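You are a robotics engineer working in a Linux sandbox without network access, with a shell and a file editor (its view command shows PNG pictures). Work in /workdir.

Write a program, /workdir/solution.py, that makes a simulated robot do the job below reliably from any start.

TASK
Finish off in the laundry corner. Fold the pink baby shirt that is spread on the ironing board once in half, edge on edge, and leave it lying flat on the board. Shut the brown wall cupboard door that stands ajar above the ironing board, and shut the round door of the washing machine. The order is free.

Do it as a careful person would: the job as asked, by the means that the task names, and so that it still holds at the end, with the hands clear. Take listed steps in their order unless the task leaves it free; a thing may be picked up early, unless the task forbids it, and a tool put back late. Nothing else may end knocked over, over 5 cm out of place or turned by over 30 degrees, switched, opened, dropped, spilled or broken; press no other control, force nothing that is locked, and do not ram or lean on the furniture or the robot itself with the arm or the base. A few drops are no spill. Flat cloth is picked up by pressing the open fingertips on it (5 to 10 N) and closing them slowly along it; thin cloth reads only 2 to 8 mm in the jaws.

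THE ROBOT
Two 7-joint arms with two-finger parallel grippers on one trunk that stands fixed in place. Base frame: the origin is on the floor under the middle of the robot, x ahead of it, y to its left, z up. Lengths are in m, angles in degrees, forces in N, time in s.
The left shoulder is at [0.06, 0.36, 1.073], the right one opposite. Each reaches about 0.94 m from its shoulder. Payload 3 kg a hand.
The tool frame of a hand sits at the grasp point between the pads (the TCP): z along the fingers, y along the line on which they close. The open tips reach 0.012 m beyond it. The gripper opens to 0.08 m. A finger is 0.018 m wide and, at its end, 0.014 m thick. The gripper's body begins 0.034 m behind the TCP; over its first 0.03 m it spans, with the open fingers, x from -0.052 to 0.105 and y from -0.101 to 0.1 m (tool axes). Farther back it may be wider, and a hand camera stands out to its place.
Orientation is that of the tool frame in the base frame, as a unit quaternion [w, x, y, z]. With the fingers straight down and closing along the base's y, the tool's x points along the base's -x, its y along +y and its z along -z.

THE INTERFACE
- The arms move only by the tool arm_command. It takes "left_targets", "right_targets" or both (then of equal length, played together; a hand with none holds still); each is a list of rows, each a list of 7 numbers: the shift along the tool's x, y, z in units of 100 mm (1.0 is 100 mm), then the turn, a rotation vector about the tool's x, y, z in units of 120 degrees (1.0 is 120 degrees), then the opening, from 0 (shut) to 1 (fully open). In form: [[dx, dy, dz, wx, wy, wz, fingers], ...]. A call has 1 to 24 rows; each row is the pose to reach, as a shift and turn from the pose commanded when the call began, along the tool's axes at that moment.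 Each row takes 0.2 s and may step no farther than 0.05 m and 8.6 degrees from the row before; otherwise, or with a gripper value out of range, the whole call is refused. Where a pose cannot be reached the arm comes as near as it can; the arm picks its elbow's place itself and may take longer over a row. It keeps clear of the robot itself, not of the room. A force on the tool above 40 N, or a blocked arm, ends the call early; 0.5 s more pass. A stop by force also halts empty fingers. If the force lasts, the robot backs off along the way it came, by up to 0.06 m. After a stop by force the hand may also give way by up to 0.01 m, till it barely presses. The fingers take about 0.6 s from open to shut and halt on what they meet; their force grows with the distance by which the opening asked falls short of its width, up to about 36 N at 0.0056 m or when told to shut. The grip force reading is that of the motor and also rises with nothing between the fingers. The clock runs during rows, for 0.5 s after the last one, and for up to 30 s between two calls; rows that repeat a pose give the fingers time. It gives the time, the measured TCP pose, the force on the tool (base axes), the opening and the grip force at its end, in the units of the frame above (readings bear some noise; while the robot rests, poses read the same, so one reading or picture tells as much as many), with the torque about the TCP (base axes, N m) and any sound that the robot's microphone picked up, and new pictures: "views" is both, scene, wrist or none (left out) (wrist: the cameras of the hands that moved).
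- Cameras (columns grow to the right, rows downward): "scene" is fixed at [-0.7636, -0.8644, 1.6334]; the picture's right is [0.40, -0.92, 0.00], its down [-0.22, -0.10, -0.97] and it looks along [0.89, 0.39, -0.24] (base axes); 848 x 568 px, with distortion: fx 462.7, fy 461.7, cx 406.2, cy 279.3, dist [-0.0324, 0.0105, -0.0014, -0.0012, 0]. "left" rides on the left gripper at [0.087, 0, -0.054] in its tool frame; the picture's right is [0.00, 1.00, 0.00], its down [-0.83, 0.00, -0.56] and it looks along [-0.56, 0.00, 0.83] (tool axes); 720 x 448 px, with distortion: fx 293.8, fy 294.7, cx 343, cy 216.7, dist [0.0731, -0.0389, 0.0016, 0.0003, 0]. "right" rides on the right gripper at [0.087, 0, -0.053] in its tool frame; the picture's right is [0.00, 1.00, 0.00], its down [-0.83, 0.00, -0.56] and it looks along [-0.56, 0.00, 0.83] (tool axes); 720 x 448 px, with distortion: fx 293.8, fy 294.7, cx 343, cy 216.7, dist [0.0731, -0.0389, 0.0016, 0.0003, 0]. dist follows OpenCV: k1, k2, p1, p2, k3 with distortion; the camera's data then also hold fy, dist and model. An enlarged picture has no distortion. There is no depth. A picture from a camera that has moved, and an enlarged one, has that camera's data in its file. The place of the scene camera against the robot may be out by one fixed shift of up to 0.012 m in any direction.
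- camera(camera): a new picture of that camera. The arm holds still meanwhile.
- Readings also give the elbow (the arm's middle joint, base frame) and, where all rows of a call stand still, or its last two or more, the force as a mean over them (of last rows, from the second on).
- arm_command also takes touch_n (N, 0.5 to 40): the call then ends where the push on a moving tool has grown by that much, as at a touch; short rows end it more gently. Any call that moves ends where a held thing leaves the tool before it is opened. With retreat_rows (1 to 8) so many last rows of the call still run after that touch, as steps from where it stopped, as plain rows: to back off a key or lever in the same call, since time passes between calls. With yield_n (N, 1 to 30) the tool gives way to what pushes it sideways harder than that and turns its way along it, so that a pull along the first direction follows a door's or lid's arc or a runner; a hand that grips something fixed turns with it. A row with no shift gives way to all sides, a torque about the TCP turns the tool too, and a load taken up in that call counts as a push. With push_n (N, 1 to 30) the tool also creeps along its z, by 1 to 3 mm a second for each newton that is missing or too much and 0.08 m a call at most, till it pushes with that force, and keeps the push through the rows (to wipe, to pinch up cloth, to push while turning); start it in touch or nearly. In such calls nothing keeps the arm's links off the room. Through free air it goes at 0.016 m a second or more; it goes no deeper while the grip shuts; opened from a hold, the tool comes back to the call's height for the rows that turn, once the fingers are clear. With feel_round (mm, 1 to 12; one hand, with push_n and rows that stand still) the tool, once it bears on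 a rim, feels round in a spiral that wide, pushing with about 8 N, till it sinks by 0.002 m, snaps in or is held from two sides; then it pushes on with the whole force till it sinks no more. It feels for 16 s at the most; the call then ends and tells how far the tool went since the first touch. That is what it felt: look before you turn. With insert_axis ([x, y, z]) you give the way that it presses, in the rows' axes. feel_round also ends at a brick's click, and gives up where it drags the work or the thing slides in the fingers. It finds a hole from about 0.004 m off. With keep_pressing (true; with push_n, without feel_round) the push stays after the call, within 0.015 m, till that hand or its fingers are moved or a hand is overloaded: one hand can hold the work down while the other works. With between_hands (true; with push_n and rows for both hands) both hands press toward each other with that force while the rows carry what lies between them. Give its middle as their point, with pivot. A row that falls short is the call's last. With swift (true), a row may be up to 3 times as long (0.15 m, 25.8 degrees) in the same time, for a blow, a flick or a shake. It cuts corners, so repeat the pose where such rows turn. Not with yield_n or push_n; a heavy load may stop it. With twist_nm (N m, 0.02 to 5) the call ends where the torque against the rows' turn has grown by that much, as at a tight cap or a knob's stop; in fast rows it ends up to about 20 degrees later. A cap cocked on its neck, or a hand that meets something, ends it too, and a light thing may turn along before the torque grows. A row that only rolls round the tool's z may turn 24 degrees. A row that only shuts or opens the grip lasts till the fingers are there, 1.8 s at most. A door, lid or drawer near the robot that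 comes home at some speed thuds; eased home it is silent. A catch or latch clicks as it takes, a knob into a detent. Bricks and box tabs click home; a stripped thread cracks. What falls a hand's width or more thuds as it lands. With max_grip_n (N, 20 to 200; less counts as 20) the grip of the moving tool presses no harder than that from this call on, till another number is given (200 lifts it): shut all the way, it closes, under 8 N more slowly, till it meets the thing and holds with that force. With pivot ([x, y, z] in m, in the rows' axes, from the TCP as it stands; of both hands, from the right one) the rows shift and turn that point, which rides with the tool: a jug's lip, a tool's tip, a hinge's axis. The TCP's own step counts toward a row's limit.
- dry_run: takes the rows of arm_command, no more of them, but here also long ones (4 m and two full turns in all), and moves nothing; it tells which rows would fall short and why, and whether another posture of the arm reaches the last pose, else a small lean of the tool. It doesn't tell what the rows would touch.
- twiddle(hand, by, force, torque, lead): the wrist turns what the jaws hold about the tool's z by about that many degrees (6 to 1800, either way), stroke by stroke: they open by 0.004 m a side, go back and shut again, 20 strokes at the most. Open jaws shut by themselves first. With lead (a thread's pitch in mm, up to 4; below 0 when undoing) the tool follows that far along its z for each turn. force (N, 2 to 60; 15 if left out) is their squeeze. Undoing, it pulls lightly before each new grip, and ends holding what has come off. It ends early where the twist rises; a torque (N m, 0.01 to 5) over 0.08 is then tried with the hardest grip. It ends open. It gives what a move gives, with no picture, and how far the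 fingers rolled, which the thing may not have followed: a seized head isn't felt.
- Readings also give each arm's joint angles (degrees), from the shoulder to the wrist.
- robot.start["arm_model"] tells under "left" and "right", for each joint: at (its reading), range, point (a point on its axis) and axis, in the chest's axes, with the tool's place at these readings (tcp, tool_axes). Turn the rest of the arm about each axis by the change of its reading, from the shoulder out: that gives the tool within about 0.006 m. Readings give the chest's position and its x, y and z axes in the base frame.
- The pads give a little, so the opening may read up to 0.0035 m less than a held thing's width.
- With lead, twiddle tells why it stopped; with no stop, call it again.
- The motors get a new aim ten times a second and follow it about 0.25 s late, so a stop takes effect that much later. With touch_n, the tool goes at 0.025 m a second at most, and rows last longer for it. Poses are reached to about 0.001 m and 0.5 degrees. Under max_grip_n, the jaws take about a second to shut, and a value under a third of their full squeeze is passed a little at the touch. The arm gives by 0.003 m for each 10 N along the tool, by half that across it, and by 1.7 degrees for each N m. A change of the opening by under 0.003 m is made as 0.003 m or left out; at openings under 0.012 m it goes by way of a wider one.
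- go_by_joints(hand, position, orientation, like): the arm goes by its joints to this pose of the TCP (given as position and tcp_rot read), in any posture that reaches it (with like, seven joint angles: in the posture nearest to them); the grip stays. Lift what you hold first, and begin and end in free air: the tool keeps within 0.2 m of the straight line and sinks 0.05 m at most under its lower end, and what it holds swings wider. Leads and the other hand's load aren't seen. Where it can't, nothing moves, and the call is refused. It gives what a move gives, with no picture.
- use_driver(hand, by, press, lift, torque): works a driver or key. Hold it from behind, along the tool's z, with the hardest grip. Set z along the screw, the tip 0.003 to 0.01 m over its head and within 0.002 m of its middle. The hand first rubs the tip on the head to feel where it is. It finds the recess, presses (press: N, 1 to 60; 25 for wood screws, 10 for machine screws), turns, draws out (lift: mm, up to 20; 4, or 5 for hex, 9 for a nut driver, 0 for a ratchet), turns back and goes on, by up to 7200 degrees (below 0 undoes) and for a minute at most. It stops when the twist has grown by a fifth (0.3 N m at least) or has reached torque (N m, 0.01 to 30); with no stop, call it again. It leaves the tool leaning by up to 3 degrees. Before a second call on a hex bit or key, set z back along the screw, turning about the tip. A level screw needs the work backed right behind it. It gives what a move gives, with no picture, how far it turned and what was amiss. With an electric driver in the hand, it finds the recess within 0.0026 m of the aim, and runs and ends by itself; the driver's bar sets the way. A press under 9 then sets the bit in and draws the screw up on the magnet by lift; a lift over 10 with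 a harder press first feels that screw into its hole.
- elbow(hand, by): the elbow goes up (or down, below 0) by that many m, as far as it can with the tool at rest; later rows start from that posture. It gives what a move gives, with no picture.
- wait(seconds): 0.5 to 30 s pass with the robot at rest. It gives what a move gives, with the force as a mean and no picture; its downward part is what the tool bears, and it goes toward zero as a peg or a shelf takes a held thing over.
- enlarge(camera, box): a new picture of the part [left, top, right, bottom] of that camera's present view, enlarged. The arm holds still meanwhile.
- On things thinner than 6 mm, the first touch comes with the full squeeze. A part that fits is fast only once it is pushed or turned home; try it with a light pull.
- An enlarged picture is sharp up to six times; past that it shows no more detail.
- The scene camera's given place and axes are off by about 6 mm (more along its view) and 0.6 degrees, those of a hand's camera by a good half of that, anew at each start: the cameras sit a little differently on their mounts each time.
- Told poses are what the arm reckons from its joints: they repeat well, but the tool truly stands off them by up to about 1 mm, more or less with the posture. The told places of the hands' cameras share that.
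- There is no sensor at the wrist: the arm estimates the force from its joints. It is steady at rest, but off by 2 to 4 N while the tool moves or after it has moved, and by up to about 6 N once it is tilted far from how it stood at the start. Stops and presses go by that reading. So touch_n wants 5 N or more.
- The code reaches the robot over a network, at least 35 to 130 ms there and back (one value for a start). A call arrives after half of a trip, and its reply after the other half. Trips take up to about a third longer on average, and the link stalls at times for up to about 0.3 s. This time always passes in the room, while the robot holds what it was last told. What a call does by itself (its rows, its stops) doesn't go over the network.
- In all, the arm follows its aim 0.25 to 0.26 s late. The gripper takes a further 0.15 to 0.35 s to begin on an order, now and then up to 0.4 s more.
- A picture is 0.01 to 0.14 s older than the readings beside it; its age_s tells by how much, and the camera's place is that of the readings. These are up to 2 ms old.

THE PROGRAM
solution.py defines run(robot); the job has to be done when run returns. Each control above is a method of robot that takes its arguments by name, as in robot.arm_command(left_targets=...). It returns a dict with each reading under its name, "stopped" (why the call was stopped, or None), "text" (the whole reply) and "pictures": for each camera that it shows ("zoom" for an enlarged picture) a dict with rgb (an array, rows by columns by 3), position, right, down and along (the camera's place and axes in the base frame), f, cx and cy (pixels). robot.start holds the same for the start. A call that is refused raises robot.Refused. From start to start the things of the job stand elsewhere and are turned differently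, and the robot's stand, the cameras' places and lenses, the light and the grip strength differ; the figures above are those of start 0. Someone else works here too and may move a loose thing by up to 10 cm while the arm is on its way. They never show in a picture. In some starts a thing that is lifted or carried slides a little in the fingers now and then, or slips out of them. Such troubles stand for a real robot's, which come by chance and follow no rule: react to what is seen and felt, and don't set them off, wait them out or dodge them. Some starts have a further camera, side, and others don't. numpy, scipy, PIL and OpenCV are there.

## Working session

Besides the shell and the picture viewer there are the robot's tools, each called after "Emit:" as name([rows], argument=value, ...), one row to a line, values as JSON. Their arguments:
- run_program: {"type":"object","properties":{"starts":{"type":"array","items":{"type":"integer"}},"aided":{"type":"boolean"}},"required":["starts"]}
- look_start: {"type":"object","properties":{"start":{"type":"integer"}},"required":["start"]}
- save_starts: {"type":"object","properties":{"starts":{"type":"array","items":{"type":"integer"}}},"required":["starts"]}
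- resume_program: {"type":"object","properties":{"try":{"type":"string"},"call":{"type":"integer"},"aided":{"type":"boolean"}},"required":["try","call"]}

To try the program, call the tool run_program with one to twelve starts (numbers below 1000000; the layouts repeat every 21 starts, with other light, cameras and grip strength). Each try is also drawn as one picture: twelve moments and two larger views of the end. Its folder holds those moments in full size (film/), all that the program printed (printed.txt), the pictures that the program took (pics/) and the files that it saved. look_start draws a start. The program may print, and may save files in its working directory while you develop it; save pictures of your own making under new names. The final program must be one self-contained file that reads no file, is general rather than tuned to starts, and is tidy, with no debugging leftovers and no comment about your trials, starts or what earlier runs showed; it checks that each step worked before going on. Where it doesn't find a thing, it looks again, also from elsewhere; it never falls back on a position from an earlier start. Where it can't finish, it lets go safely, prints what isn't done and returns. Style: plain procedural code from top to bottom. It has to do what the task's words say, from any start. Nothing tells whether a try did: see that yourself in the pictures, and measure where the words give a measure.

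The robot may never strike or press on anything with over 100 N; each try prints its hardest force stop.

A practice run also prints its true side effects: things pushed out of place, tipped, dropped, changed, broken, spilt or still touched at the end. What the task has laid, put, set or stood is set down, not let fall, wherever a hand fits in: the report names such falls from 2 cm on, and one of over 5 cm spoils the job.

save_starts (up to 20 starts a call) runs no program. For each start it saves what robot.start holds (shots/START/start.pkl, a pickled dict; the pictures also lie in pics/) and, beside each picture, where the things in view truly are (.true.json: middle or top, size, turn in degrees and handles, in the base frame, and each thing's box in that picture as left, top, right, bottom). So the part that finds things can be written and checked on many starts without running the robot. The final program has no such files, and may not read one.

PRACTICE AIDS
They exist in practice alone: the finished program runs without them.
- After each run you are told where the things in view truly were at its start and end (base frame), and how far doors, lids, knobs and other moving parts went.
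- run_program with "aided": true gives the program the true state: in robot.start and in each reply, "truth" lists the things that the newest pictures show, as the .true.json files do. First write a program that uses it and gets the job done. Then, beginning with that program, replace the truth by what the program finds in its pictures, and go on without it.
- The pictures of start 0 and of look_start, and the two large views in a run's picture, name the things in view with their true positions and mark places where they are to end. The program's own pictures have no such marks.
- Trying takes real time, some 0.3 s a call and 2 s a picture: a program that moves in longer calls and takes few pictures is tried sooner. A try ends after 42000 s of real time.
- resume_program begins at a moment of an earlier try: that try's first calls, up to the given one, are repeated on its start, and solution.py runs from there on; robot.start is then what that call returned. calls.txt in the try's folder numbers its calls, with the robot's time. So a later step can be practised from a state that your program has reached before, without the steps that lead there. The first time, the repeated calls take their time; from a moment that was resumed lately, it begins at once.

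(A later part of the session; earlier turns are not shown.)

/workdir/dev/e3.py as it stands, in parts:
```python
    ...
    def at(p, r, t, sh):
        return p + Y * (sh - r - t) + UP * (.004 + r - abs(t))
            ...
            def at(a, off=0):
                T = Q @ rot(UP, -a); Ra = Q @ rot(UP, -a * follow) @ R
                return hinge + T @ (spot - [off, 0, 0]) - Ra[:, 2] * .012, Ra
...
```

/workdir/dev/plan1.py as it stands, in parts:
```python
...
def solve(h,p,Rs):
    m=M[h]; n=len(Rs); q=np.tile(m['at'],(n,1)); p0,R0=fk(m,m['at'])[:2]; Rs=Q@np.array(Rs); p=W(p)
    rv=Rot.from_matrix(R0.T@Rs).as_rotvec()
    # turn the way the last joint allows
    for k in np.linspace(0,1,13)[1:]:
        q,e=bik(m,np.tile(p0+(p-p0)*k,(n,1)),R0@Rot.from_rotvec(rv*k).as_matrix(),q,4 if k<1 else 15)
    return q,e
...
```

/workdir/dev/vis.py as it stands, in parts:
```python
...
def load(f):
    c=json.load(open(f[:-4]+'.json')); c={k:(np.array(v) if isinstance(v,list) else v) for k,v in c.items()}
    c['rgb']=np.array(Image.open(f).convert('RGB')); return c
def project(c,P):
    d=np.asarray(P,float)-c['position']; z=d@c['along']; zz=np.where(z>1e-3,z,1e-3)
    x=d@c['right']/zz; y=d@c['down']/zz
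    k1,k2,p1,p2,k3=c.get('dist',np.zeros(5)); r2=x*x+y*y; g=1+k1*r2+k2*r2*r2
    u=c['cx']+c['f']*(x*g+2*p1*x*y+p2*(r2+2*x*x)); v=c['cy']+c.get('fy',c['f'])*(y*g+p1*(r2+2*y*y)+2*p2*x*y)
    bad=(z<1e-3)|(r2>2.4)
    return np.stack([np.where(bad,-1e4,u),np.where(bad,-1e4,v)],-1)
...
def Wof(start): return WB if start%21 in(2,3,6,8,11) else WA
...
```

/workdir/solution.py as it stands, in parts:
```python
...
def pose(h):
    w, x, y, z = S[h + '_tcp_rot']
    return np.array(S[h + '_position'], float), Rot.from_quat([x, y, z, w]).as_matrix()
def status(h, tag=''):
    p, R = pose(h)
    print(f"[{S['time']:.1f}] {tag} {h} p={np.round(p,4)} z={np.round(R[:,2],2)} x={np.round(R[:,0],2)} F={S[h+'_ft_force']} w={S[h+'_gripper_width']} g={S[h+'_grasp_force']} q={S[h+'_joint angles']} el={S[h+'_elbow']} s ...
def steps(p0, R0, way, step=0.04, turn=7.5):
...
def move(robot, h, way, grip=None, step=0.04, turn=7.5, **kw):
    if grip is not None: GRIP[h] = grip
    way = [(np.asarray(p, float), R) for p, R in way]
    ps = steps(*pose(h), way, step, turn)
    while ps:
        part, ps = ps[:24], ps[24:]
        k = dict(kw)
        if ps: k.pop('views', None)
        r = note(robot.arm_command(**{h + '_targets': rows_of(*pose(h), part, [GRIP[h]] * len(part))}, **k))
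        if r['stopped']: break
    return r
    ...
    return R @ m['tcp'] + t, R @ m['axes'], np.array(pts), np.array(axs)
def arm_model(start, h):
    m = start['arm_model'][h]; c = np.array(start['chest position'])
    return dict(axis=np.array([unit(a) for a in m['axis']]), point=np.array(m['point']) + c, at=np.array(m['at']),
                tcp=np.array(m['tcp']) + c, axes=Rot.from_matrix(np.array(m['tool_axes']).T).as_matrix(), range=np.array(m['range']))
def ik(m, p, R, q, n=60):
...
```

View /workdir/view/a.png

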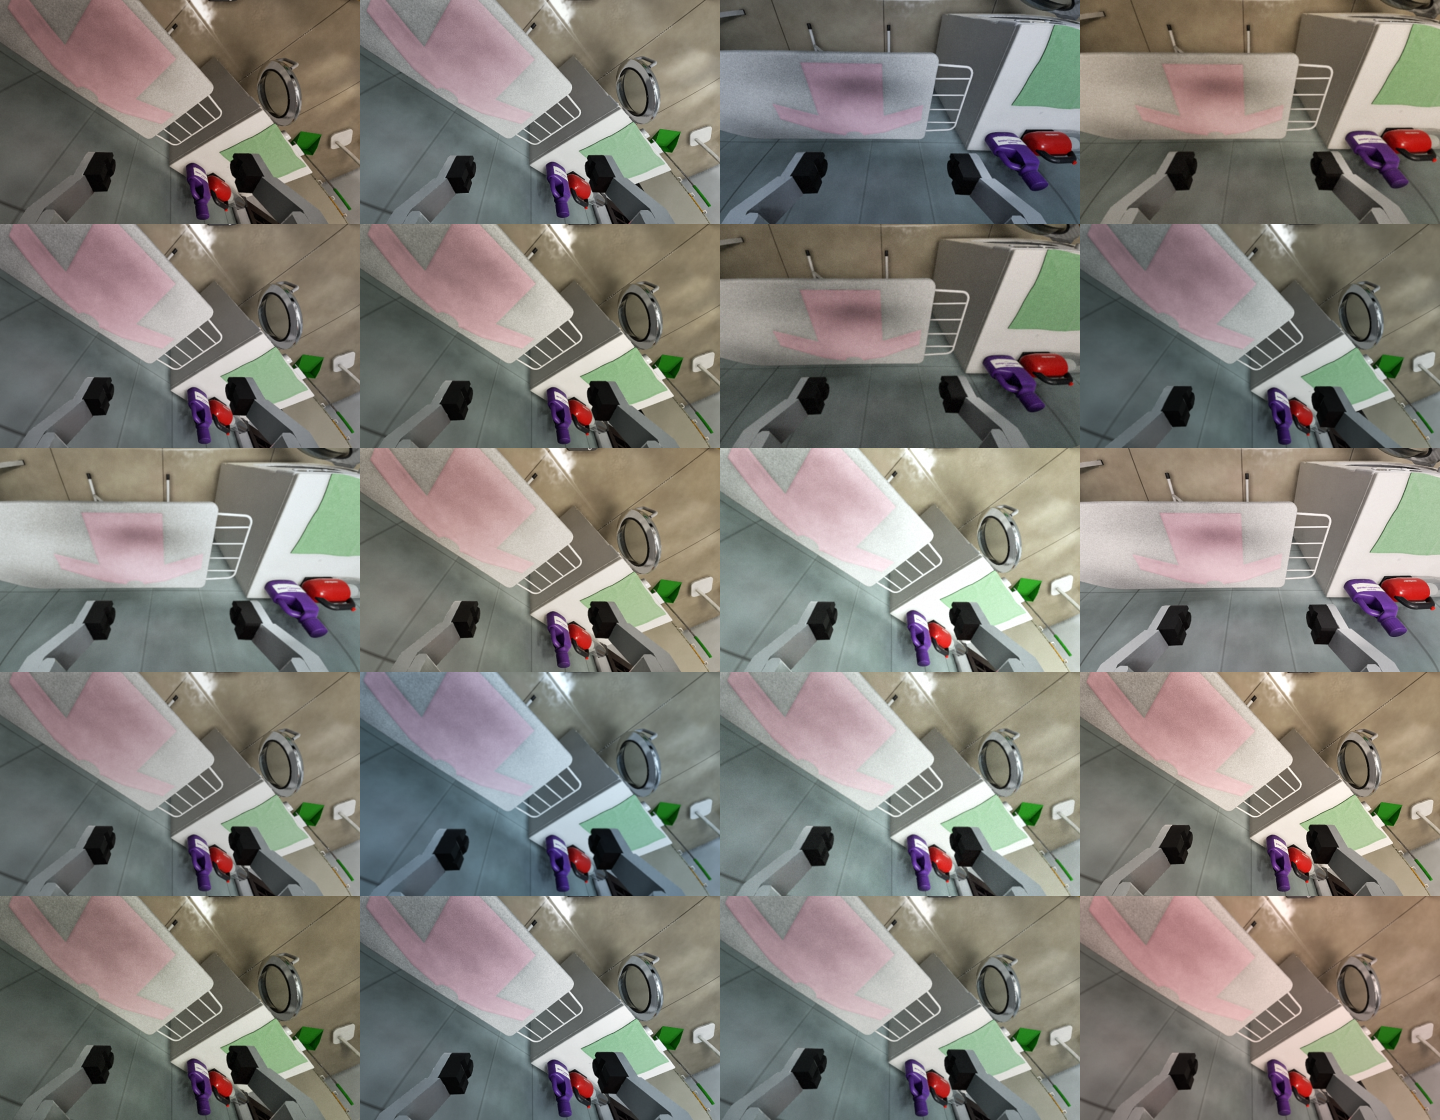

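```bash
cd /workdir; cat > dev/c2.py <<'E'
import sys; sys.path.insert(0,'/workdir/dev')
from vis import *
def unit(v): return v/np.linalg.norm(v,axis=-1,keepdims=True)
def warp(c,P):
    uv=project(c,P).astype(np.float32); return cv2.remap(c['rgb'],uv[...,0],uv[...,1],cv2.INTER_LINEAR)
def cloud(a,b,near=.3):
    base=np.linalg.norm(b['position']-a['position']); right=(b['position']-a['position'])/base
    down=unit(np.cross(a['along']+b['along'],right)); along=np.cross(right,down); f=a['f']
    nd=int(f*base/near/16+1)*16
    u,v=np.meshgrid(np.arange(-340-nd,340),np.arange(-220,220))
    rays=along+(u[...,None]*right+v[...,None]*down)/f
    A,B=warp(a,a['position']+rays),warp(b,b['position']+rays)
    m=cv2.StereoSGBM_create(0,nd,7,P1=8*3*49,P2=32*3*49,disp12MaxDiff=1,uniquenessRatio=15,speckleWindowSize=200,speckleRange=1)
    d=m.compute(A,B)/16
    ok=d>2
    return a['position']+rays[ok]*(f*base/d[ok])[:,None],A[ok],A,d
if __name__=='__main__':
    outs=[]
    for st,fa,fb in [(9,'004_left','002_left'),(9,'005_left','004_left'),(2,'002_left','005_left'),(9,'016_left','017_left')]:
        a,b=[load(f'runs/005_start{st}/pics/{f}.png') for f in (fa,fb)]
        P,C,A,d=cloud(a,b)
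        W=Wof(st); o=W([0,0,0]); M=np.array([W(e)-o for e in np.eye(3)]); P=(P-o)@M.T
        C=C+4.; ok=(np.log(C[:,0]/C[:,1])>.3)&(C[:,1]>C[:,2]*.95)&(C[:,0]>60)
        top=np.zeros((440,700,3),np.uint8); Q=P[ok]
        i=((1.0-Q[:,0])*500).astype(int); j=((1.0-Q[:,1])*500).astype(int); k=(i>=0)&(i<440)&(j>=0)&(j<700)
        H=np.zeros((440,700)); np.add.at(H,(i[k],j[k]),1); top[:]=np.clip(H*12,0,255)[...,None]
        for x,y in[(.646,.471),(.481,.117),(.646,-.29),(.646,.9)]: cv2.circle(top,(int((1-y)*500),int((1-x)*500)),3,(255,0,0),1)
        outs.append(np.hstack([cv2.resize(A,(600,440)),cv2.resize(cv2.applyColorMap(np.clip(d*1.5,0,255).astype(np.uint8),cv2.COLORMAP_JET),(600,440)),top]))
    cv2.imwrite('view/a.png',cv2.resize(np.vstack(outs),None,fx=.7,fy=.7,interpolation=cv2.INTER_AREA)[...,::-1])
E
python3 dev/c2.py; for s in 9 2; do grep -E "pushed|more|door|short" runs/005_start$s/log.txt | sed -E 's/ z=\[[^]]*\] x=\[[^]]*\]//; s/ w=.*stop=/ stop=/' | cut -c1-95 | head -9; done
```

```text
   door 25.0 []
[19.9] pushed right p=[ 0.365  -0.5321  1.5542] F=[2.0, 1.6, 2.6] stop=stopped in row 18 (right
   door -0.0 ['heard: click']
   short by -0.0003
[21.2] more right p=[ 0.3649 -0.5322  1.5545] F=[-3.6, 6.2, -0.4] stop=None
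   door -0.0 []
   short by -0.0003
[22.6] more right p=[ 0.3649 -0.5322  1.5545] F=[-7.2, 10.0, -2.5] stop=None
   door -0.0 []
   door 25.0 []
[22.0] pushed left p=[0.6335 0.1803 1.5557] F=[-0.8, 2.0, -4.2] stop=stopped in row 18 (left ha
   door -0.0 ['heard: click']
   short by 0.0005
[23.4] more left p=[0.6335 0.1803 1.5557] F=[-7.5, 2.7, -6.1] stop=None
   door -0.0 []
   short by 0.0005
[24.8] more left p=[0.6336 0.1802 1.5558] F=[-15.9, 5.1, -8.7] stop=None
   door -0.0 []
```

View /workdir/view/a.png

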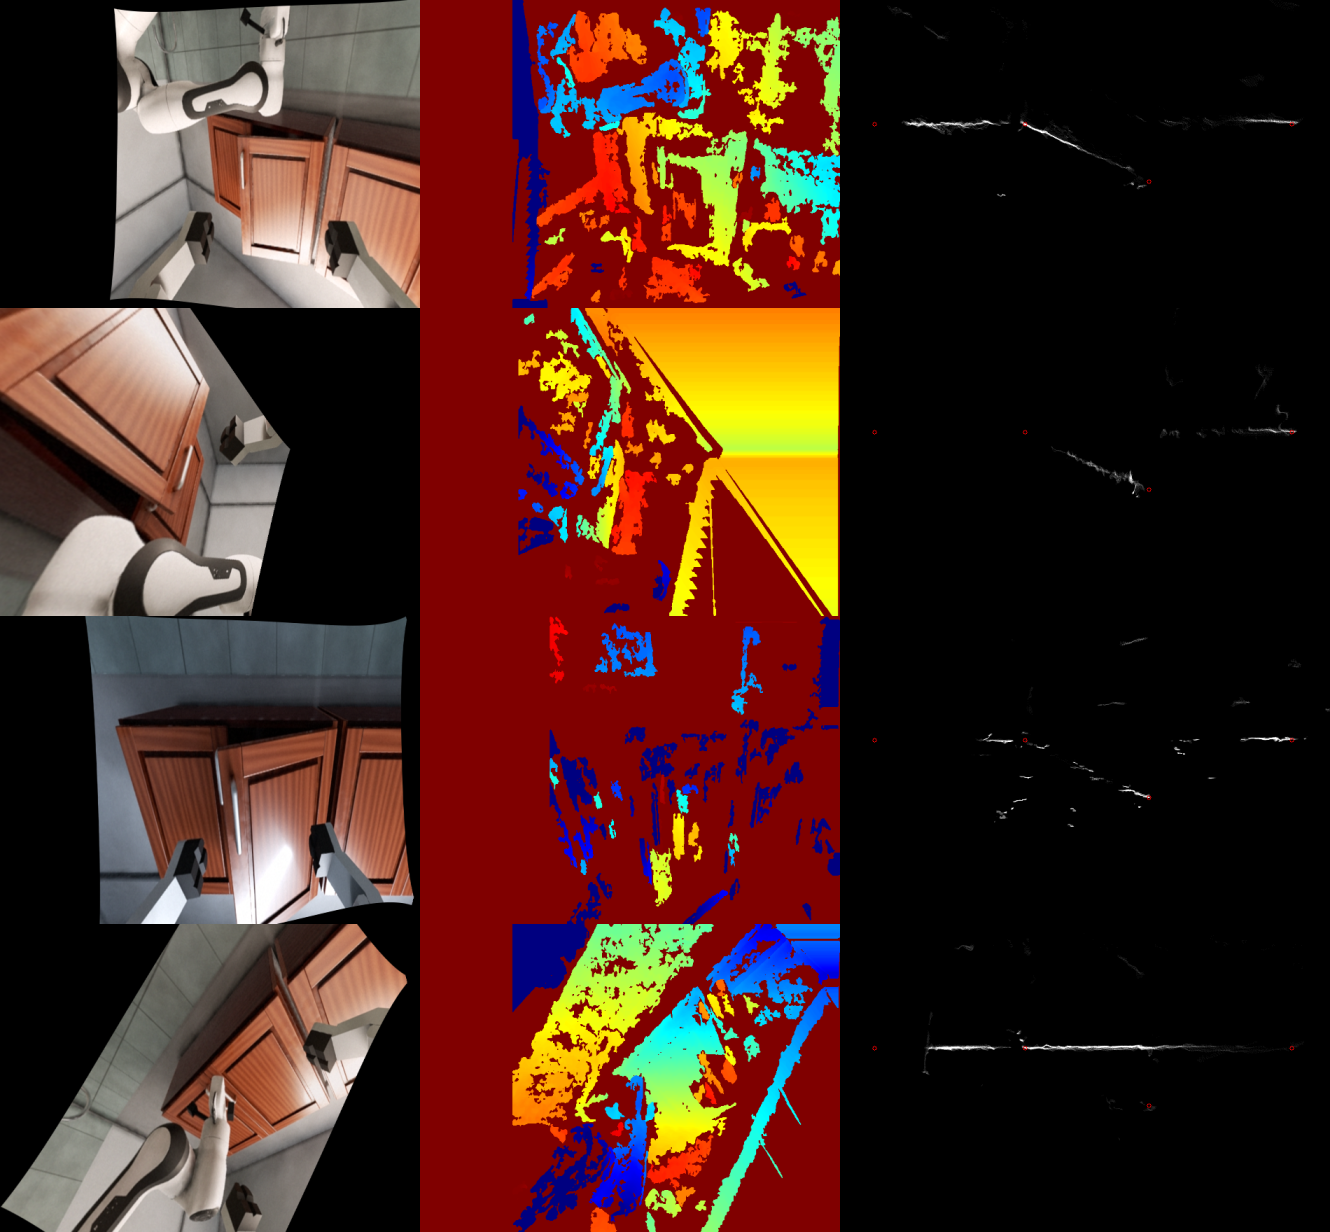

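```bash
cd /workdir; cat > dev/p1_base.py <<'E'
"""Shuts the wall cupboard and the washing machine, then folds the baby shirt in half."""
import itertools

import cv2
import numpy as np
from scipy.spatial.transform import Rotation

HANDS = ('left', 'right')
UP = np.array([0.0, 0.0, 1.0])
JAWS = 0.08  # widest opening
TIP = 0.012  # the fingertips reach this far beyond the TCP

NOW = {}  # latest readings
GRIP = {}  # opening asked of each hand, in m
ARM = {}  # joint model of each arm
MOUNT = {}  # each hand camera's place and axes in its tool frame
HOME = {}  # pose in which each hand waits
ROOM = {}  # obstacles by name: (centre, axes, half sizes)


# ---------------------------------------------------------------- geometry

def unit(v):
    return v / np.linalg.norm(v, axis=-1, keepdims=True)


def turned(axis, degrees):
    return Rotation.from_rotvec(unit(np.asarray(axis, float)) * np.radians(degrees)).as_matrix()


def level_axes(ahead):
    """Columns: the level part of `ahead`, its left, up."""
    ahead = unit(np.array([ahead[0], ahead[1], 0.0]))
    return np.column_stack([ahead, np.cross(UP, ahead), UP])


def box(origin, axes, low, high):
    low, high = np.array(low, float), np.array(high, float)
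    return origin + axes @ (low + high) / 2, axes, np.abs(high - low) / 2


def blend(a, b, share):
    """The pose that lies `share` of the way from pose a to pose b."""
    twist = Rotation.from_matrix(np.swapaxes(a[1], -1, -2) @ b[1]).as_rotvec()
    return a[0] + share * (b[0] - a[0]), a[1] @ Rotation.from_rotvec(share * twist).as_matrix()


def steps_between(a, b, step, turn):
    twist = Rotation.from_matrix(np.swapaxes(a[1], -1, -2) @ b[1]).magnitude()
    return int(max(np.max(np.linalg.norm(b[0] - a[0], axis=-1)) / step, np.degrees(np.max(twist)) / turn)) + 1


# ---------------------------------------------------------------- moving

def pose(hand):
    return np.array(NOW[hand + '_position']), Rotation.from_quat(np.roll(NOW[hand + '_tcp_rot'], -1)).as_matrix()


def shifted(place, by):
    return place[0] + by, place[1]


def command(robot, tracks, openings=None, **options):
    """One call: each hand gets one pose a row, and one opening a row if `openings` is given."""
    for hand, track in tracks.items():
        p0, r0 = pose(hand)
        widths = [GRIP[hand]] * len(track) if openings is None else openings
        options[hand + '_targets'] = [
            [*(r0.T @ (p - p0) / 0.1), *Rotation.from_matrix(r0.T @ r).as_rotvec(degrees=True) / 120, width / JAWS]
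            for (p, r), width in zip(track, widths)]
        GRIP[hand] = widths[-1]
    reply = robot.arm_command(**options)
    NOW.update(reply)
    return reply


def move(robot, ways, step=0.048, views=None, **options):
    """Takes the hands, in step with each other, through their poses. Only a guarded move may be stopped."""
    tracks = {hand: [pose(hand)] for hand in ways}
    for leg in zip(*ways.values()):
        begin = [track[-1] for track in tracks.values()]
        count = max(steps_between(a, b, step, 8.3) for a, b in zip(begin, leg))
        for track, a, b in zip(tracks.values(), begin, leg):
            track += [blend(a, b, (i + 1) / count) for i in range(count)]
    rows = len(next(iter(tracks.values())))
    heard = ''
    for first in range(1, rows, 24):
        last = {'views': views} if views and first + 24 >= rows else {}
        reply = command(robot, {hand: track[first:first + 24] for hand, track in tracks.items()}, **options, **last)
        heard += reply['text']
        if reply['stopped'] and 'touch_n' in options:
            break
        if reply['stopped']:
            raise RuntimeError('a move was stopped: ' + reply['stopped'])
    return dict(reply, text=heard)


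# ---------------------------------------------------------------- planning

# The arm as a chain of balls: column, shoulder, upper arm, elbow, forearm, wrist; then the hand (tool frame).
HAND_BALLS = np.array([(0, 0, -0.25, 0.052), (0, 0, -0.19, 0.052), (0, 0, -0.13, 0.05), (0, -0.068, -0.068, 0.036),
                       (0, 0, -0.068, 0.036), (0, 0.068, -0.068, 0.036), (-0.03, 0, -0.056, 0.022),
                       (0.085, 0, -0.058, 0.024)])
RADII = np.r_[[0.085] * 3, [0.065] * 3, [0.07] * 3, [0.065] * 2, [0.065] * 4, [0.055] * 3, HAND_BALLS[:, 3]]


def kinematics(hand, angles):
    """Tool pose, joint points and joint axes for each row of joint angles."""
    arm = ARM[hand]
    turn, shift = np.tile(np.eye(3), (len(angles), 1, 1)), np.zeros((len(angles), 3))
    points, axes = [], []
    for point, axis, angle in zip(arm['point'], arm['axis'], np.radians(angles - arm['at']).T):
        points.append(turn @ point + shift)
        axes.append(turn @ axis)
        turn = turn @ Rotation.from_rotvec(angle[:, None] * axis).as_matrix()
        shift = points[-1] - turn @ point
    return turn @ arm['tcp'] + shift, turn @ arm['tool_axes'], np.stack(points, 1), np.stack(axes, 1)


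def follow(hand, place, angles):
    """Joint angles near the given ones that reach the poses, and by how much they miss them."""
    for _ in range(4):
        p, r, points, axes = kinematics(hand, angles)
        miss = np.hstack([place[0] - p, 0.3 * Rotation.from_matrix(place[1] @ r.transpose(0, 2, 1)).as_rotvec()])
        jacobian = np.concatenate([np.cross(axes, p[:, None] - points), 0.3 * axes], 2)
        damped = jacobian.transpose(0, 2, 1) @ jacobian + 4e-4 * np.eye(6)
        change = np.degrees(jacobian @ np.linalg.solve(damped, miss[..., None]))[..., 0]
        change /= np.maximum(1, np.abs(change).max(1, keepdims=True) / 20)
        angles = np.clip(angles + change, *ARM[hand]['range'].T)
    return angles, np.linalg.norm(miss, axis=1)


def balls(hand, angles):
    p, r, points, axes = kinematics(hand, angles)
    shoulder, elbow, wrist = points[:, 1], points[:, 3], points[:, 4]
    forearm = axes[:, 4] * np.sign(np.sum(axes[:, 4] * (wrist - elbow), 1))[:, None]
    chain = [shoulder - UP * d for d in (0.3, 0.2, 0.1)] + [shoulder + d * axes[:, 1] for d in (-0.07, 0, 0.07)]
    chain += [shoulder + k * (points[:, 2] - shoulder) for k in (0.3, 0.6, 0.9)]
    chain += [elbow + d * axes[:, 3] for d in (-0.06, 0.06)] + [wrist - d * forearm for d in (0.3, 0.22, 0.14, 0.07)]
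    chain += [wrist + d * axes[:, 5] for d in (-0.06, 0, 0.06)] + [p + r @ ball[:3] for ball in HAND_BALLS]
    return np.stack(chain, 1)


def least_gap(a, a_radii, b, b_radii):
    return (np.linalg.norm(a[:, :, None] - b[:, None], axis=-1) - a_radii[:, None] - b_radii).min((1, 2))


def clearance(hand, angles, chain, obstacles):
    """Room that an arm has to the obstacles, to its own column and to the ends of its joints."""
    gap = np.ones(chain.shape[:2])
    for centre, axes, half in obstacles:
        out = np.abs((chain - centre) @ axes) - half
        gap = np.minimum(gap, np.linalg.norm(np.maximum(out, 0), axis=-1) + np.minimum(out.max(-1), 0) - RADII)
    gap[:, -len(HAND_BALLS):] += 0.03  # the hand's place is known exactly and it works close to things
    low, high = ARM[hand]['range'].T
    slack = np.minimum(np.minimum(angles - low, high - angles).min(1), angles[:, 3] - 32)
    own = least_gap(chain[:, 15:], RADII[15:], chain[:, :8], RADII[:8])
    return np.minimum.reduce([gap[:, 6:].min(1), own, 0.004 * slack])


def rehearse(plans, ignore=None):
    """Least clearance, in m, along each plan: {hand: poses}. All name the same hands and are equally long."""
    obstacles = [shape for name, shape in ROOM.items() if name != ignore]
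    angles = {hand: np.tile(NOW[hand + '_joint angles'], (len(plans), 1)) for hand in HANDS}
    chains = {hand: balls(hand, angles[hand]) for hand in HANDS}
    begin = {hand: kinematics(hand, angles[hand])[:2] for hand in plans[0]}
    least = np.ones(len(plans))
    for leg in range(len(next(iter(plans[0].values())))):
        end = {hand: [np.array([plan[hand][leg][i] for plan in plans]) for i in (0, 1)] for hand in begin}
        count = max(steps_between(begin[hand], end[hand], 0.06, 14) for hand in begin)
        for i in range(count):
            for hand in begin:
                angles[hand], miss = follow(hand, blend(begin[hand], end[hand], (i + 1) / count), angles[hand])
                chains[hand] = balls(hand, angles[hand])
                least = np.minimum.reduce([least, clearance(hand, angles[hand], chains[hand], obstacles),
                                           np.where(miss < 0.002, 1, -miss)])
            least = np.minimum(least, least_gap(chains['left'], RADII, chains['right'], RADII))
        begin = end
    return least


def set_up(start):
    NOW.update(start)
    chest = np.array(start['chest position'])
    for hand in HANDS:
        arm = {key: np.array(start['arm_model'][hand][key], float)
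               for key in ('point', 'axis', 'at', 'range', 'tcp', 'tool_axes')}
        ARM[hand] = dict(arm, point=arm['point'] + chest, tcp=arm['tcp'] + chest, axis=unit(arm['axis']),
                         tool_axes=Rotation.from_matrix(arm['tool_axes'].T).as_matrix())
        picture = start['pictures'][hand]
        p, r = pose(hand)
        axes = r.T @ np.column_stack([picture['right'], picture['down'], picture['along']])
        MOUNT[hand] = r.T @ (picture['position'] - p), Rotation.from_matrix(axes).as_matrix()
        GRIP[hand] = JAWS
        HOME[hand] = p - 0.17 * UP, r  # brings the wrists down to the elbows' height
    ROOM.clear()
    ROOM['own plate'] = box(chest, np.eye(3), (-0.2, -0.5, -0.41), (0.15, 0.5, -0.33))
    ROOM['own mast'] = box(chest, np.eye(3), (-0.22, -0.06, -0.35), (-0.08, 0.06, 0.55))


# ---------------------------------------------------------------- looking

def aim(hand, eye, target, roll):
    """Tool pose that puts the camera at `eye` with `target` in the part of the picture that the fingers leave free."""
    along = unit(target - eye)
    right = turned(along, roll) @ unit(np.cross(UP, along))
    along = turned(right, -8) @ along
    offset, axes = MOUNT[hand]
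    r = np.column_stack([right, np.cross(along, right), along]) @ axes.T
    return eye - r @ offset, r


def look(robot, eye, target):
    """Two pictures of `target`, taken side by side from as near to `eye` as a hand gets. Empty where none does."""
    offsets = np.array(list(itertools.product((-0.2, -0.1, 0, 0.1, 0.2), (-0.2, -0.1, 0, 0.1, 0.2), (-0.08, 0, 0.08))))
    options = list(itertools.product(eye + offsets, (0, -25, 25)))
    best = None
    for hand, other in (HANDS, HANDS[::-1]):
        in_the_way = balls(other, np.array([NOW[other + '_joint angles']]))
        places = [aim(hand, near, target, roll) for near, roll in options]
        plans = [{hand: [shifted(place, side * place[1][:, 1]) for side in (-0.035, 0.035)]} for place in places]
        sights = np.array([np.linspace(near, target, 10) for near, _ in options])
        room = np.minimum(rehearse(plans), least_gap(sights, np.linspace(0, 0.1, 10), in_the_way, RADII))
        cost = [np.linalg.norm(near - eye) + 0.002 * abs(roll) for near, roll in options] - 3 * np.minimum(room, 0.06)
        cost[room < 0.025] = np.inf
        if np.isfinite(cost.min()) and (best is None or cost.min() < best[0]):
            best = cost.min(), hand, plans[cost.argmin()][hand]
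    if best is None:
        return []
    _, hand, places = best
    GRIP[hand] = JAWS
    pictures = [move(robot, {hand: [place]}, views='wrist')['pictures'][hand] for place in places]
    move(robot, {hand: [HOME[hand]]})
    return pictures


def pixels(picture, points):
    """Columns and rows at which the points show; far outside the picture for those out of view."""
    away = points - picture['position']
    depth = np.maximum(away @ picture['along'], 1e-3)
    x, y = away @ picture['right'] / depth, away @ picture['down'] / depth
    k1, k2, p1, p2, k3 = picture['dist']
    r2 = x * x + y * y
    radial = 1 + r2 * (k1 + r2 * (k2 + r2 * k3))
    column = picture['cx'] + picture['f'] * (x * radial + 2 * p1 * x * y + p2 * (r2 + 2 * x * x))
    row = picture['cy'] + picture['fy'] * (y * radial + p1 * (r2 + 2 * y * y) + 2 * p2 * x * y)
    return [np.where(r2 < 2.2, value, -99).astype(np.float32) for value in (column, row)]


def sample(picture, image, points, outside=0):
    """Values of `image`, which is laid out like the picture, at a two-dimensional array of points."""
    return cv2.remap(image, *pixels(picture, points), cv2.INTER_LINEAR, borderValue=outside)

E
cat > dev/d_data.py <<'E'

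LOG = []
def print(*a):
    LOG.append(' '.join(str(x) for x in a)); open('log.txt', 'w').write('\n'.join(LOG) + '\n')
def room_frame(start):
    if start['left_position'][0] > 0.5:
        Q = turned(UP, -45); return (lambda p: Q @ (np.asarray(p, float) - [0, .3, 0])), Q
    return (lambda p: np.asarray(p, float)), np.eye(3)

def run(robot):
    set_up(robot.start); W, Q = room_frame(robot.start); o = W([0, 0, 0])
    move(robot, {h: [HOME[h]] for h in HANDS}, views='wrist')
    ROOM['board'] = box(o, Q, (.46, -.55, 0), (1.5, .9, .88))
    ROOM['wall'] = box(o, Q, (.94, -2, 0), (1.5, 2, 2.5))
    ROOM['overhead'] = box(o, Q, (.38, -.5, 1.48), (1.5, .9, 2.5))
    ROOM['washer'] = box(o, Q, (.39, .745, 0), (1.5, 1.34, 1.1))
    def show(tag, eye, target):
        ps = look(robot, eye, target)
        print(tag, round(NOW['time'], 1), ps and np.round(Q.T @ ((ps[0]['position'] + ps[1]['position']) / 2 - o), 2), [NOW[h + '_joint angles'] for h in HANDS])
    show('shirt', W([.5, .2, 1.22]), W([.68, .2, .88]))
    for dy in (0, .3, -.3):
        show('cupboard', W([.15, .2 + dy, 1.32]), W([.6, .2, 1.68]))
    for s in (1, -1):
        show('lookout', np.array([.05, .8 * s, 1.15]), np.array([.55, .9 * s, .45]))
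    show('lookout', np.array([.35, 0, 1.15]), np.array([.9, 0, .45]))
    ROOM['hatch'] = box(W([.289, 1.065, .442]), Q @ turned(UP, -30), (-.07, -.225, -.225), (.035, .225, .225))
    show('washer', W([-.15, 1.2, .9]), W([.33, 1.04, .45]))
    show('washer', W([0, .8, .9]), W([.33, 1.04, .45]))
E
cat > dev/fake.py <<'E'
# kinematic stand-in for the robot: checks row limits and reach, no contacts
import pickle,numpy as np,time
from scipy.spatial.transform import Rotation as Rot
class Fake:
    class Refused(Exception): pass
    def __init__(s,n,ns):
        s.start=pickle.load(open(f'/workdir/shots/{n}/start.pkl','rb')); s.ns=ns; s.r=dict(s.start); s.t=0; s.worst=1; s.where=None
    def arm_command(s,**k):
        ns=s.ns; r=dict(s.r); r['stopped']=None; rows={h:k[h+'_targets'] for h in('left','right') if h+'_targets' in k}
        n=len(next(iter(rows.values()))); assert 1<=n<=24; s.t+=.2*n+.5
        q={h:np.array([r[h+'_joint angles']],float) for h in('left','right')}; base={}
        for h in rows:
            w,x,y,z=r[h+'_tcp_rot']; base[h]=(np.array(r[h+'_position']),Rot.from_quat([x,y,z,w]).as_matrix()); last=np.zeros(6)
            for row in rows[h]:
                row=np.array(row); assert np.linalg.norm(row[:3]-last[:3])<=.5001 and (Rot.from_rotvec(row[3:6]*2.094).inv()*Rot.from_rotvec(last[3:]*2.094)).magnitude()<=np.radians(8.6) and 0<=row[6]<=1; last=row[:6]
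        r['pictures']={}
        for i in range(n):
            for h in rows:
                row=np.array(rows[h][i]); p0,R0=base[h]; p=p0+R0@row[:3]*.1; R=R0@Rot.from_rotvec(row[3:6]*np.radians(120)).as_matrix()
                if 'touch_n' in k and .85<p[2]<.894: p[2]=.894; r['stopped']='touch'
                for _ in range(2): q[h],e=ns['follow'](h,(p[None],R[None]),q[h])
                if e[0]>.002: print('SHORT',h,round(s.t,1),i,e)
                x,y,z,w=Rot.from_matrix(R).as_quat(); r[h+'_position']=p.tolist(); r[h+'_tcp_rot']=[w,x,y,z]; r[h+'_joint angles']=np.round(q[h][0],1).tolist(); r[h+'_gripper_width']=max(.003,row[6]*.08)
                off,ax=ns['MOUNT'][h]; A=R@ax; r['pictures'][h]=dict(s.start['pictures'][h],position=p+R@off,right=A[:,0],down=A[:,1],along=A[:,2])
            A,B=ns['balls']('left',q['left'])[0],ns['balls']('right',q['right'])[0]; Rr=ns['RADII']
            D=np.linalg.norm(A[:,None]-B,axis=-1)-Rr[:,None]-Rr
            if D.min()<s.worst: s.worst=D.min(); s.where=(round(s.t,1),i,n,np.unravel_index(D.argmin(),D.shape))
        r['time']=s.t; s.r=r; return r
E
cat > dev/t1.py <<'E'
import sys,time; sys.path.insert(0,'/workdir/dev')
from fake import *
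for n in map(int,sys.argv[1:]):
    ns={}; exec(open('/workdir/solution.py').read(),ns); f=Fake(n,ns); t=time.time(); ns['run'](f)
    print('==',n,'sim',round(f.t,1),'cpu',round(time.time()-t,1),'arm gap',round(f.worst,3),f.where)
    for l in ns.get('LOG',[]): print('   ',l[:170])
E
cat dev/p1_base.py dev/d_data.py > solution.py; mkdir -p /tmp/w; cd /tmp/w; python3 /workdir/dev/t1.py 0 2
```

```text
== 0 sim 49.5 cpu 5.1 arm gap 0.139 (36.5, 8, 9, (np.int64(21), np.int64(23)))
    shirt 5.6 [0.5  0.2  1.14] [[-0.7, -8.3, 0.6, 118.4, 0.1, 70.0, -0.1], [3.4, -52.5, -2.5, 152.8, -2.0, 79.8, 2.2]]
    cupboard 13.1 [0.08 0.41 1.32] [[1.4, -8.3, -1.3, 118.4, -0.2, 70.0, 0.2], [3.4, -52.5, -2.5, 152.8, -2.0, 79.8, 2.2]]
    cupboard 20.6 [0.15 0.5  1.32] [[3.7, -8.3, -3.5, 118.4, -0.5, 70.0, 0.4], [3.4, -52.5, -2.5, 152.8, -2.0, 79.8, 2.2]]
    cupboard 20.6 [] [[3.7, -8.3, -3.5, 118.4, -0.5, 70.0, 0.4], [3.4, -52.5, -2.5, 152.8, -2.0, 79.8, 2.2]]
    lookout 27.9 [-0.53  0.9   1.15] [[5.7, -8.3, -5.4, 118.4, -0.8, 70.0, 0.6], [3.4, -52.5, -2.5, 152.8, -2.0, 79.8, 2.2]]
    lookout 34.2 [ 0.6  -0.23  1.15] [[5.7, -8.3, -5.4, 118.4, -0.8, 70.0, 0.6], [1.0, -52.5, -0.7, 152.8, -0.5, 79.8, 0.6]]
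    lookout 39.5 [0.25 0.55 1.15] [[6.9, -8.3, -6.5, 118.4, -1.0, 70.0, 0.8], [1.0, -52.5, -0.7, 152.8, -0.5, 79.8, 0.6]]
    washer 45.0 [-0.15  1.2   0.9 ] [[20.1, -8.8, -19.0, 118.3, -3.0, 70.1, 2.4], [1.0, -52.5, -0.7, 152.8, -0.5, 79.8, 0.6]]
    washer 49.5 [-0.   0.8  0.9] [[23.9, -9.0, -22.6, 118.3, -3.6, 70.1, 2.8], [1.0, -52.5, -0.7, 152.8, -0.5, 79.8, 0.6]]
== 2 sim 63.6 cpu 5.5 arm gap 0.165 (43.0, 8, 9, (np.int64(21), np.int64(23)))
    shirt 5.4 [0.5  0.2  1.14] [[3.7, -30.1, -3.3, 138.6, -1.7, 71.3, 1.5], [0.0, -8.2, 0.0, 118.4, 0.0, 69.9, 0.0]]
    cupboard 12.5 [0.25 0.2  1.4 ] [[6.7, -30.2, -5.7, 138.6, -3.0, 71.4, 2.7], [0.0, -8.2, 0.0, 118.4, 0.0, 69.9, 0.0]]
    cupboard 19.6 [0.25 0.4  1.4 ] [[7.4, -30.2, -6.4, 138.6, -3.4, 71.4, 3.0], [0.0, -8.2, 0.0, 118.4, 0.0, 69.9, 0.0]]
    cupboard 26.7 [ 0.15 -0.1   1.32] [[7.4, -30.2, -6.4, 138.6, -3.4, 71.4, 3.0], [-3.6, -8.3, 3.4, 118.4, 0.5, 69.9, -0.4]]
    lookout 33.4 [0.05 0.8  1.15] [[8.2, -30.3, -7.1, 138.6, -3.8, 71.4, 3.3], [-3.6, -8.3, 3.4, 118.4, 0.5, 69.9, -0.4]]
    lookout 40.7 [ 0.05 -0.8   1.15] [[8.2, -30.3, -7.1, 138.6, -3.8, 71.4, 3.3], [-6.9, -8.3, 6.6, 118.4, 1.0, 69.9, -0.8]]
    lookout 45.8 [0.35 0.   1.15] [[7.6, -30.2, -6.5, 138.6, -3.5, 71.4, 3.1], [-6.9, -8.3, 6.6, 118.4, 1.0, 69.9, -0.8]]
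    washer 55.5 [-0.15  1.1   0.9 ] [[4.1, -30.1, -3.6, 138.6, -1.9, 71.3, 1.6], [-6.9, -8.3, 6.6, 118.4, 1.0, 69.9, -0.8]]
    washer 63.6 [0.   0.9  0.98] [[96.1, 71.6, -126.4, 133.4, 51.2, 101.0, -47.2], [-6.9, -8.3, 6.6, 118.4, 1.0, 69.9, -0.8]]
```

```bash
cd /workdir; python3 - <<'E'
s=open('dev/p1_base.py').read()
s=s.replace('''def set_up(start):''','''def halfway(hand, place):
    """A pose between the hand's waiting pose and `place` that keeps its distance from the shoulder."""
    shoulder = ARM[hand]['point'][1]
    p, r = blend(HOME[hand], place, 0.5)
    out = [(point - shoulder) * (1, 1, 0) for point in (HOME[hand][0], place[0], p)]
    reach = (np.linalg.norm(out[0]) + np.linalg.norm(out[1])) / 2
    return p - out[2] + reach * unit(unit(out[0]) + unit(out[1])), r


def outing(hand, places):
    """The way from the waiting pose through `places` and back."""
    return [halfway(hand, places[0]), *places, halfway(hand, places[-1]), HOME[hand]]


def go_home(robot, hand, way):
    """Follows a way that ends at the waiting pose, and raises the elbow again where it has sunk."""
    move(robot, {hand: way})
    sunk = ARM[hand]['elbow height'] - NOW[hand + '_elbow'][2]
    if sunk > 0.01:
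        NOW.update(robot.elbow(hand=hand, by=sunk))


def set_up(start):''')
s=s.replace('''        plans = [{hand: [shifted(place, side * place[1][:, 1]) for side in (-0.035, 0.035)]} for place in places]
''','''        plans = [{hand: outing(hand, [shifted(place, side * place[1][:, 1]) for side in (-0.035, 0.035)])}
                 for place in places]
''')
s=s.replace('''    _, hand, places = best
    GRIP[hand] = JAWS
    pictures = [move(robot, {hand: [place]}, views='wrist')['pictures'][hand] for place in places]
    move(robot, {hand: [HOME[hand]]})
''','''    _, hand, way = best
    GRIP[hand] = JAWS
    pictures = [move(robot, {hand: part}, views='wrist')['pictures'][hand] for part in (way[:2], way[2:3])]
    go_home(robot, hand, way[3:])
''')
open('dev/p1_base.py','w').write(s)
s=open('dev/d_data.py').read()
s=s.replace("views='wrist')\n    ROOM","views='wrist')\n    for h in HANDS: ARM[h]['elbow height'] = NOW[h + '_elbow'][2]\n    ROOM")
s=s.replace("[NOW[h + '_joint angles'] for h in HANDS]","[(NOW[h + '_joint angles'][:3], NOW[h + '_elbow'][2]) for h in HANDS]")
s=s.replace("(.38, -.5, 1.48)","(.4, -.5, 1.5)")
open('dev/d_data.py','w').write(s)
s=open('dev/fake.py').read()
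s=s.replace("        r['time']=s.t;","        for h in rows: r[h+'_elbow']=np.round(ns['kinematics'](h,q[h])[2][0,3],3).tolist()\n        r['time']=s.t;")
s+='''    def elbow(s,hand,by):
        print('elbow',hand,round(by,3),s.r[hand+'_joint angles']); r=dict(s.r); ns=s.ns; q=np.array([s.start[hand+'_joint angles']],float)
        for _ in range(5): q,e=ns['follow'](hand,(ns['HOME'][hand][0][None],ns['HOME'][hand][1][None]),q)
        r[hand+'_joint angles']=np.round(q[0],1).tolist(); r[hand+'_elbow']=ns['kinematics'](hand,q)[2][0,3].tolist(); s.r=r; s.t+=2; return r
'''
open('dev/fake.py','w').write(s)
E
cat dev/p1_base.py dev/d_data.py > solution.py; cd /tmp/w; python3 /workdir/dev/t1.py 0 2
```

```text
== 0 sim 51.5 cpu 9.7 arm gap 0.139 (37.9, 9, 10, (np.int64(21), np.int64(23)))
    shirt 5.6 [0.5  0.2  1.22] [([-0.7, -8.3, 0.6], 1.398), ([2.7, -52.5, -2.0], 1.331)]
    cupboard 13.3 [0.08 0.41 1.32] [([2.1, -8.3, -2.0], 1.398), ([2.7, -52.5, -2.0], 1.331)]
    cupboard 20.8 [0.15 0.5  1.32] [([6.0, -8.3, -5.6], 1.397), ([2.7, -52.5, -2.0], 1.331)]
    cupboard 20.8 [] [([6.0, -8.3, -5.6], 1.397), ([2.7, -52.5, -2.0], 1.331)]
    lookout 28.7 [-0.53  0.9   1.15] [([11.0, -8.4, -10.4], 1.397), ([2.7, -52.5, -2.0], 1.331)]
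    lookout 35.4 [ 0.6  -0.23  1.15] [([11.0, -8.4, -10.4], 1.397), ([-0.9, -52.5, 0.8], 1.331)]
    lookout 40.9 [0.25 0.55 1.15] [([13.0, -8.5, -12.3], 1.397), ([-0.9, -52.5, 0.8], 1.331)]
    washer 46.8 [-0.15  1.2   0.9 ] [([26.1, -9.1, -24.6], 1.397), ([-0.9, -52.5, 0.8], 1.331)]
    washer 51.5 [-0.   0.8  0.9] [([26.8, -9.2, -25.3], 1.397), ([-0.9, -52.5, 0.8], 1.331)]
== 2 sim 67.7 cpu 11.4 arm gap 0.165 (44.4, 8, 9, (np.int64(21), np.int64(23)))
    shirt 5.4 [0.5  0.2  1.14] [([4.0, -30.1, -3.5], 1.388), ([0.0, -8.2, 0.0], 1.398)]
    cupboard 12.9 [0.25 0.2  1.4 ] [([7.4, -30.2, -6.4], 1.387), ([0.0, -8.2, 0.0], 1.398)]
    cupboard 19.6 [0.15 0.6  1.4 ] [([7.7, -30.3, -6.7], 1.387), ([0.0, -8.2, 0.0], 1.398)]
    cupboard 27.1 [ 0.15 -0.1   1.32] [([7.7, -30.3, -6.7], 1.387), ([-4.4, -8.3, 4.2], 1.398)]
    lookout 34.2 [0.05 0.8  1.15] [([10.8, -30.5, -9.2], 1.387), ([-4.4, -8.3, 4.2], 1.398)]
    lookout 42.1 [ 0.05 -0.8   1.15] [([10.8, -30.5, -9.2], 1.387), ([-8.7, -8.3, 8.3], 1.398)]
    lookout 47.4 [0.35 0.   1.15] [([11.2, -30.5, -9.6], 1.387), ([-8.7, -8.3, 8.3], 1.398)]
    washer 59.4 [-0.35  1.    0.98] [([13.9, -30.7, -11.9], 1.386), ([-8.7, -8.3, 8.3], 1.398)]
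    washer 67.7 [0.  0.8 0.9] [([10.6, -30.4, -9.1], 1.387), ([-8.7, -8.3, 8.3], 1.398)]
```

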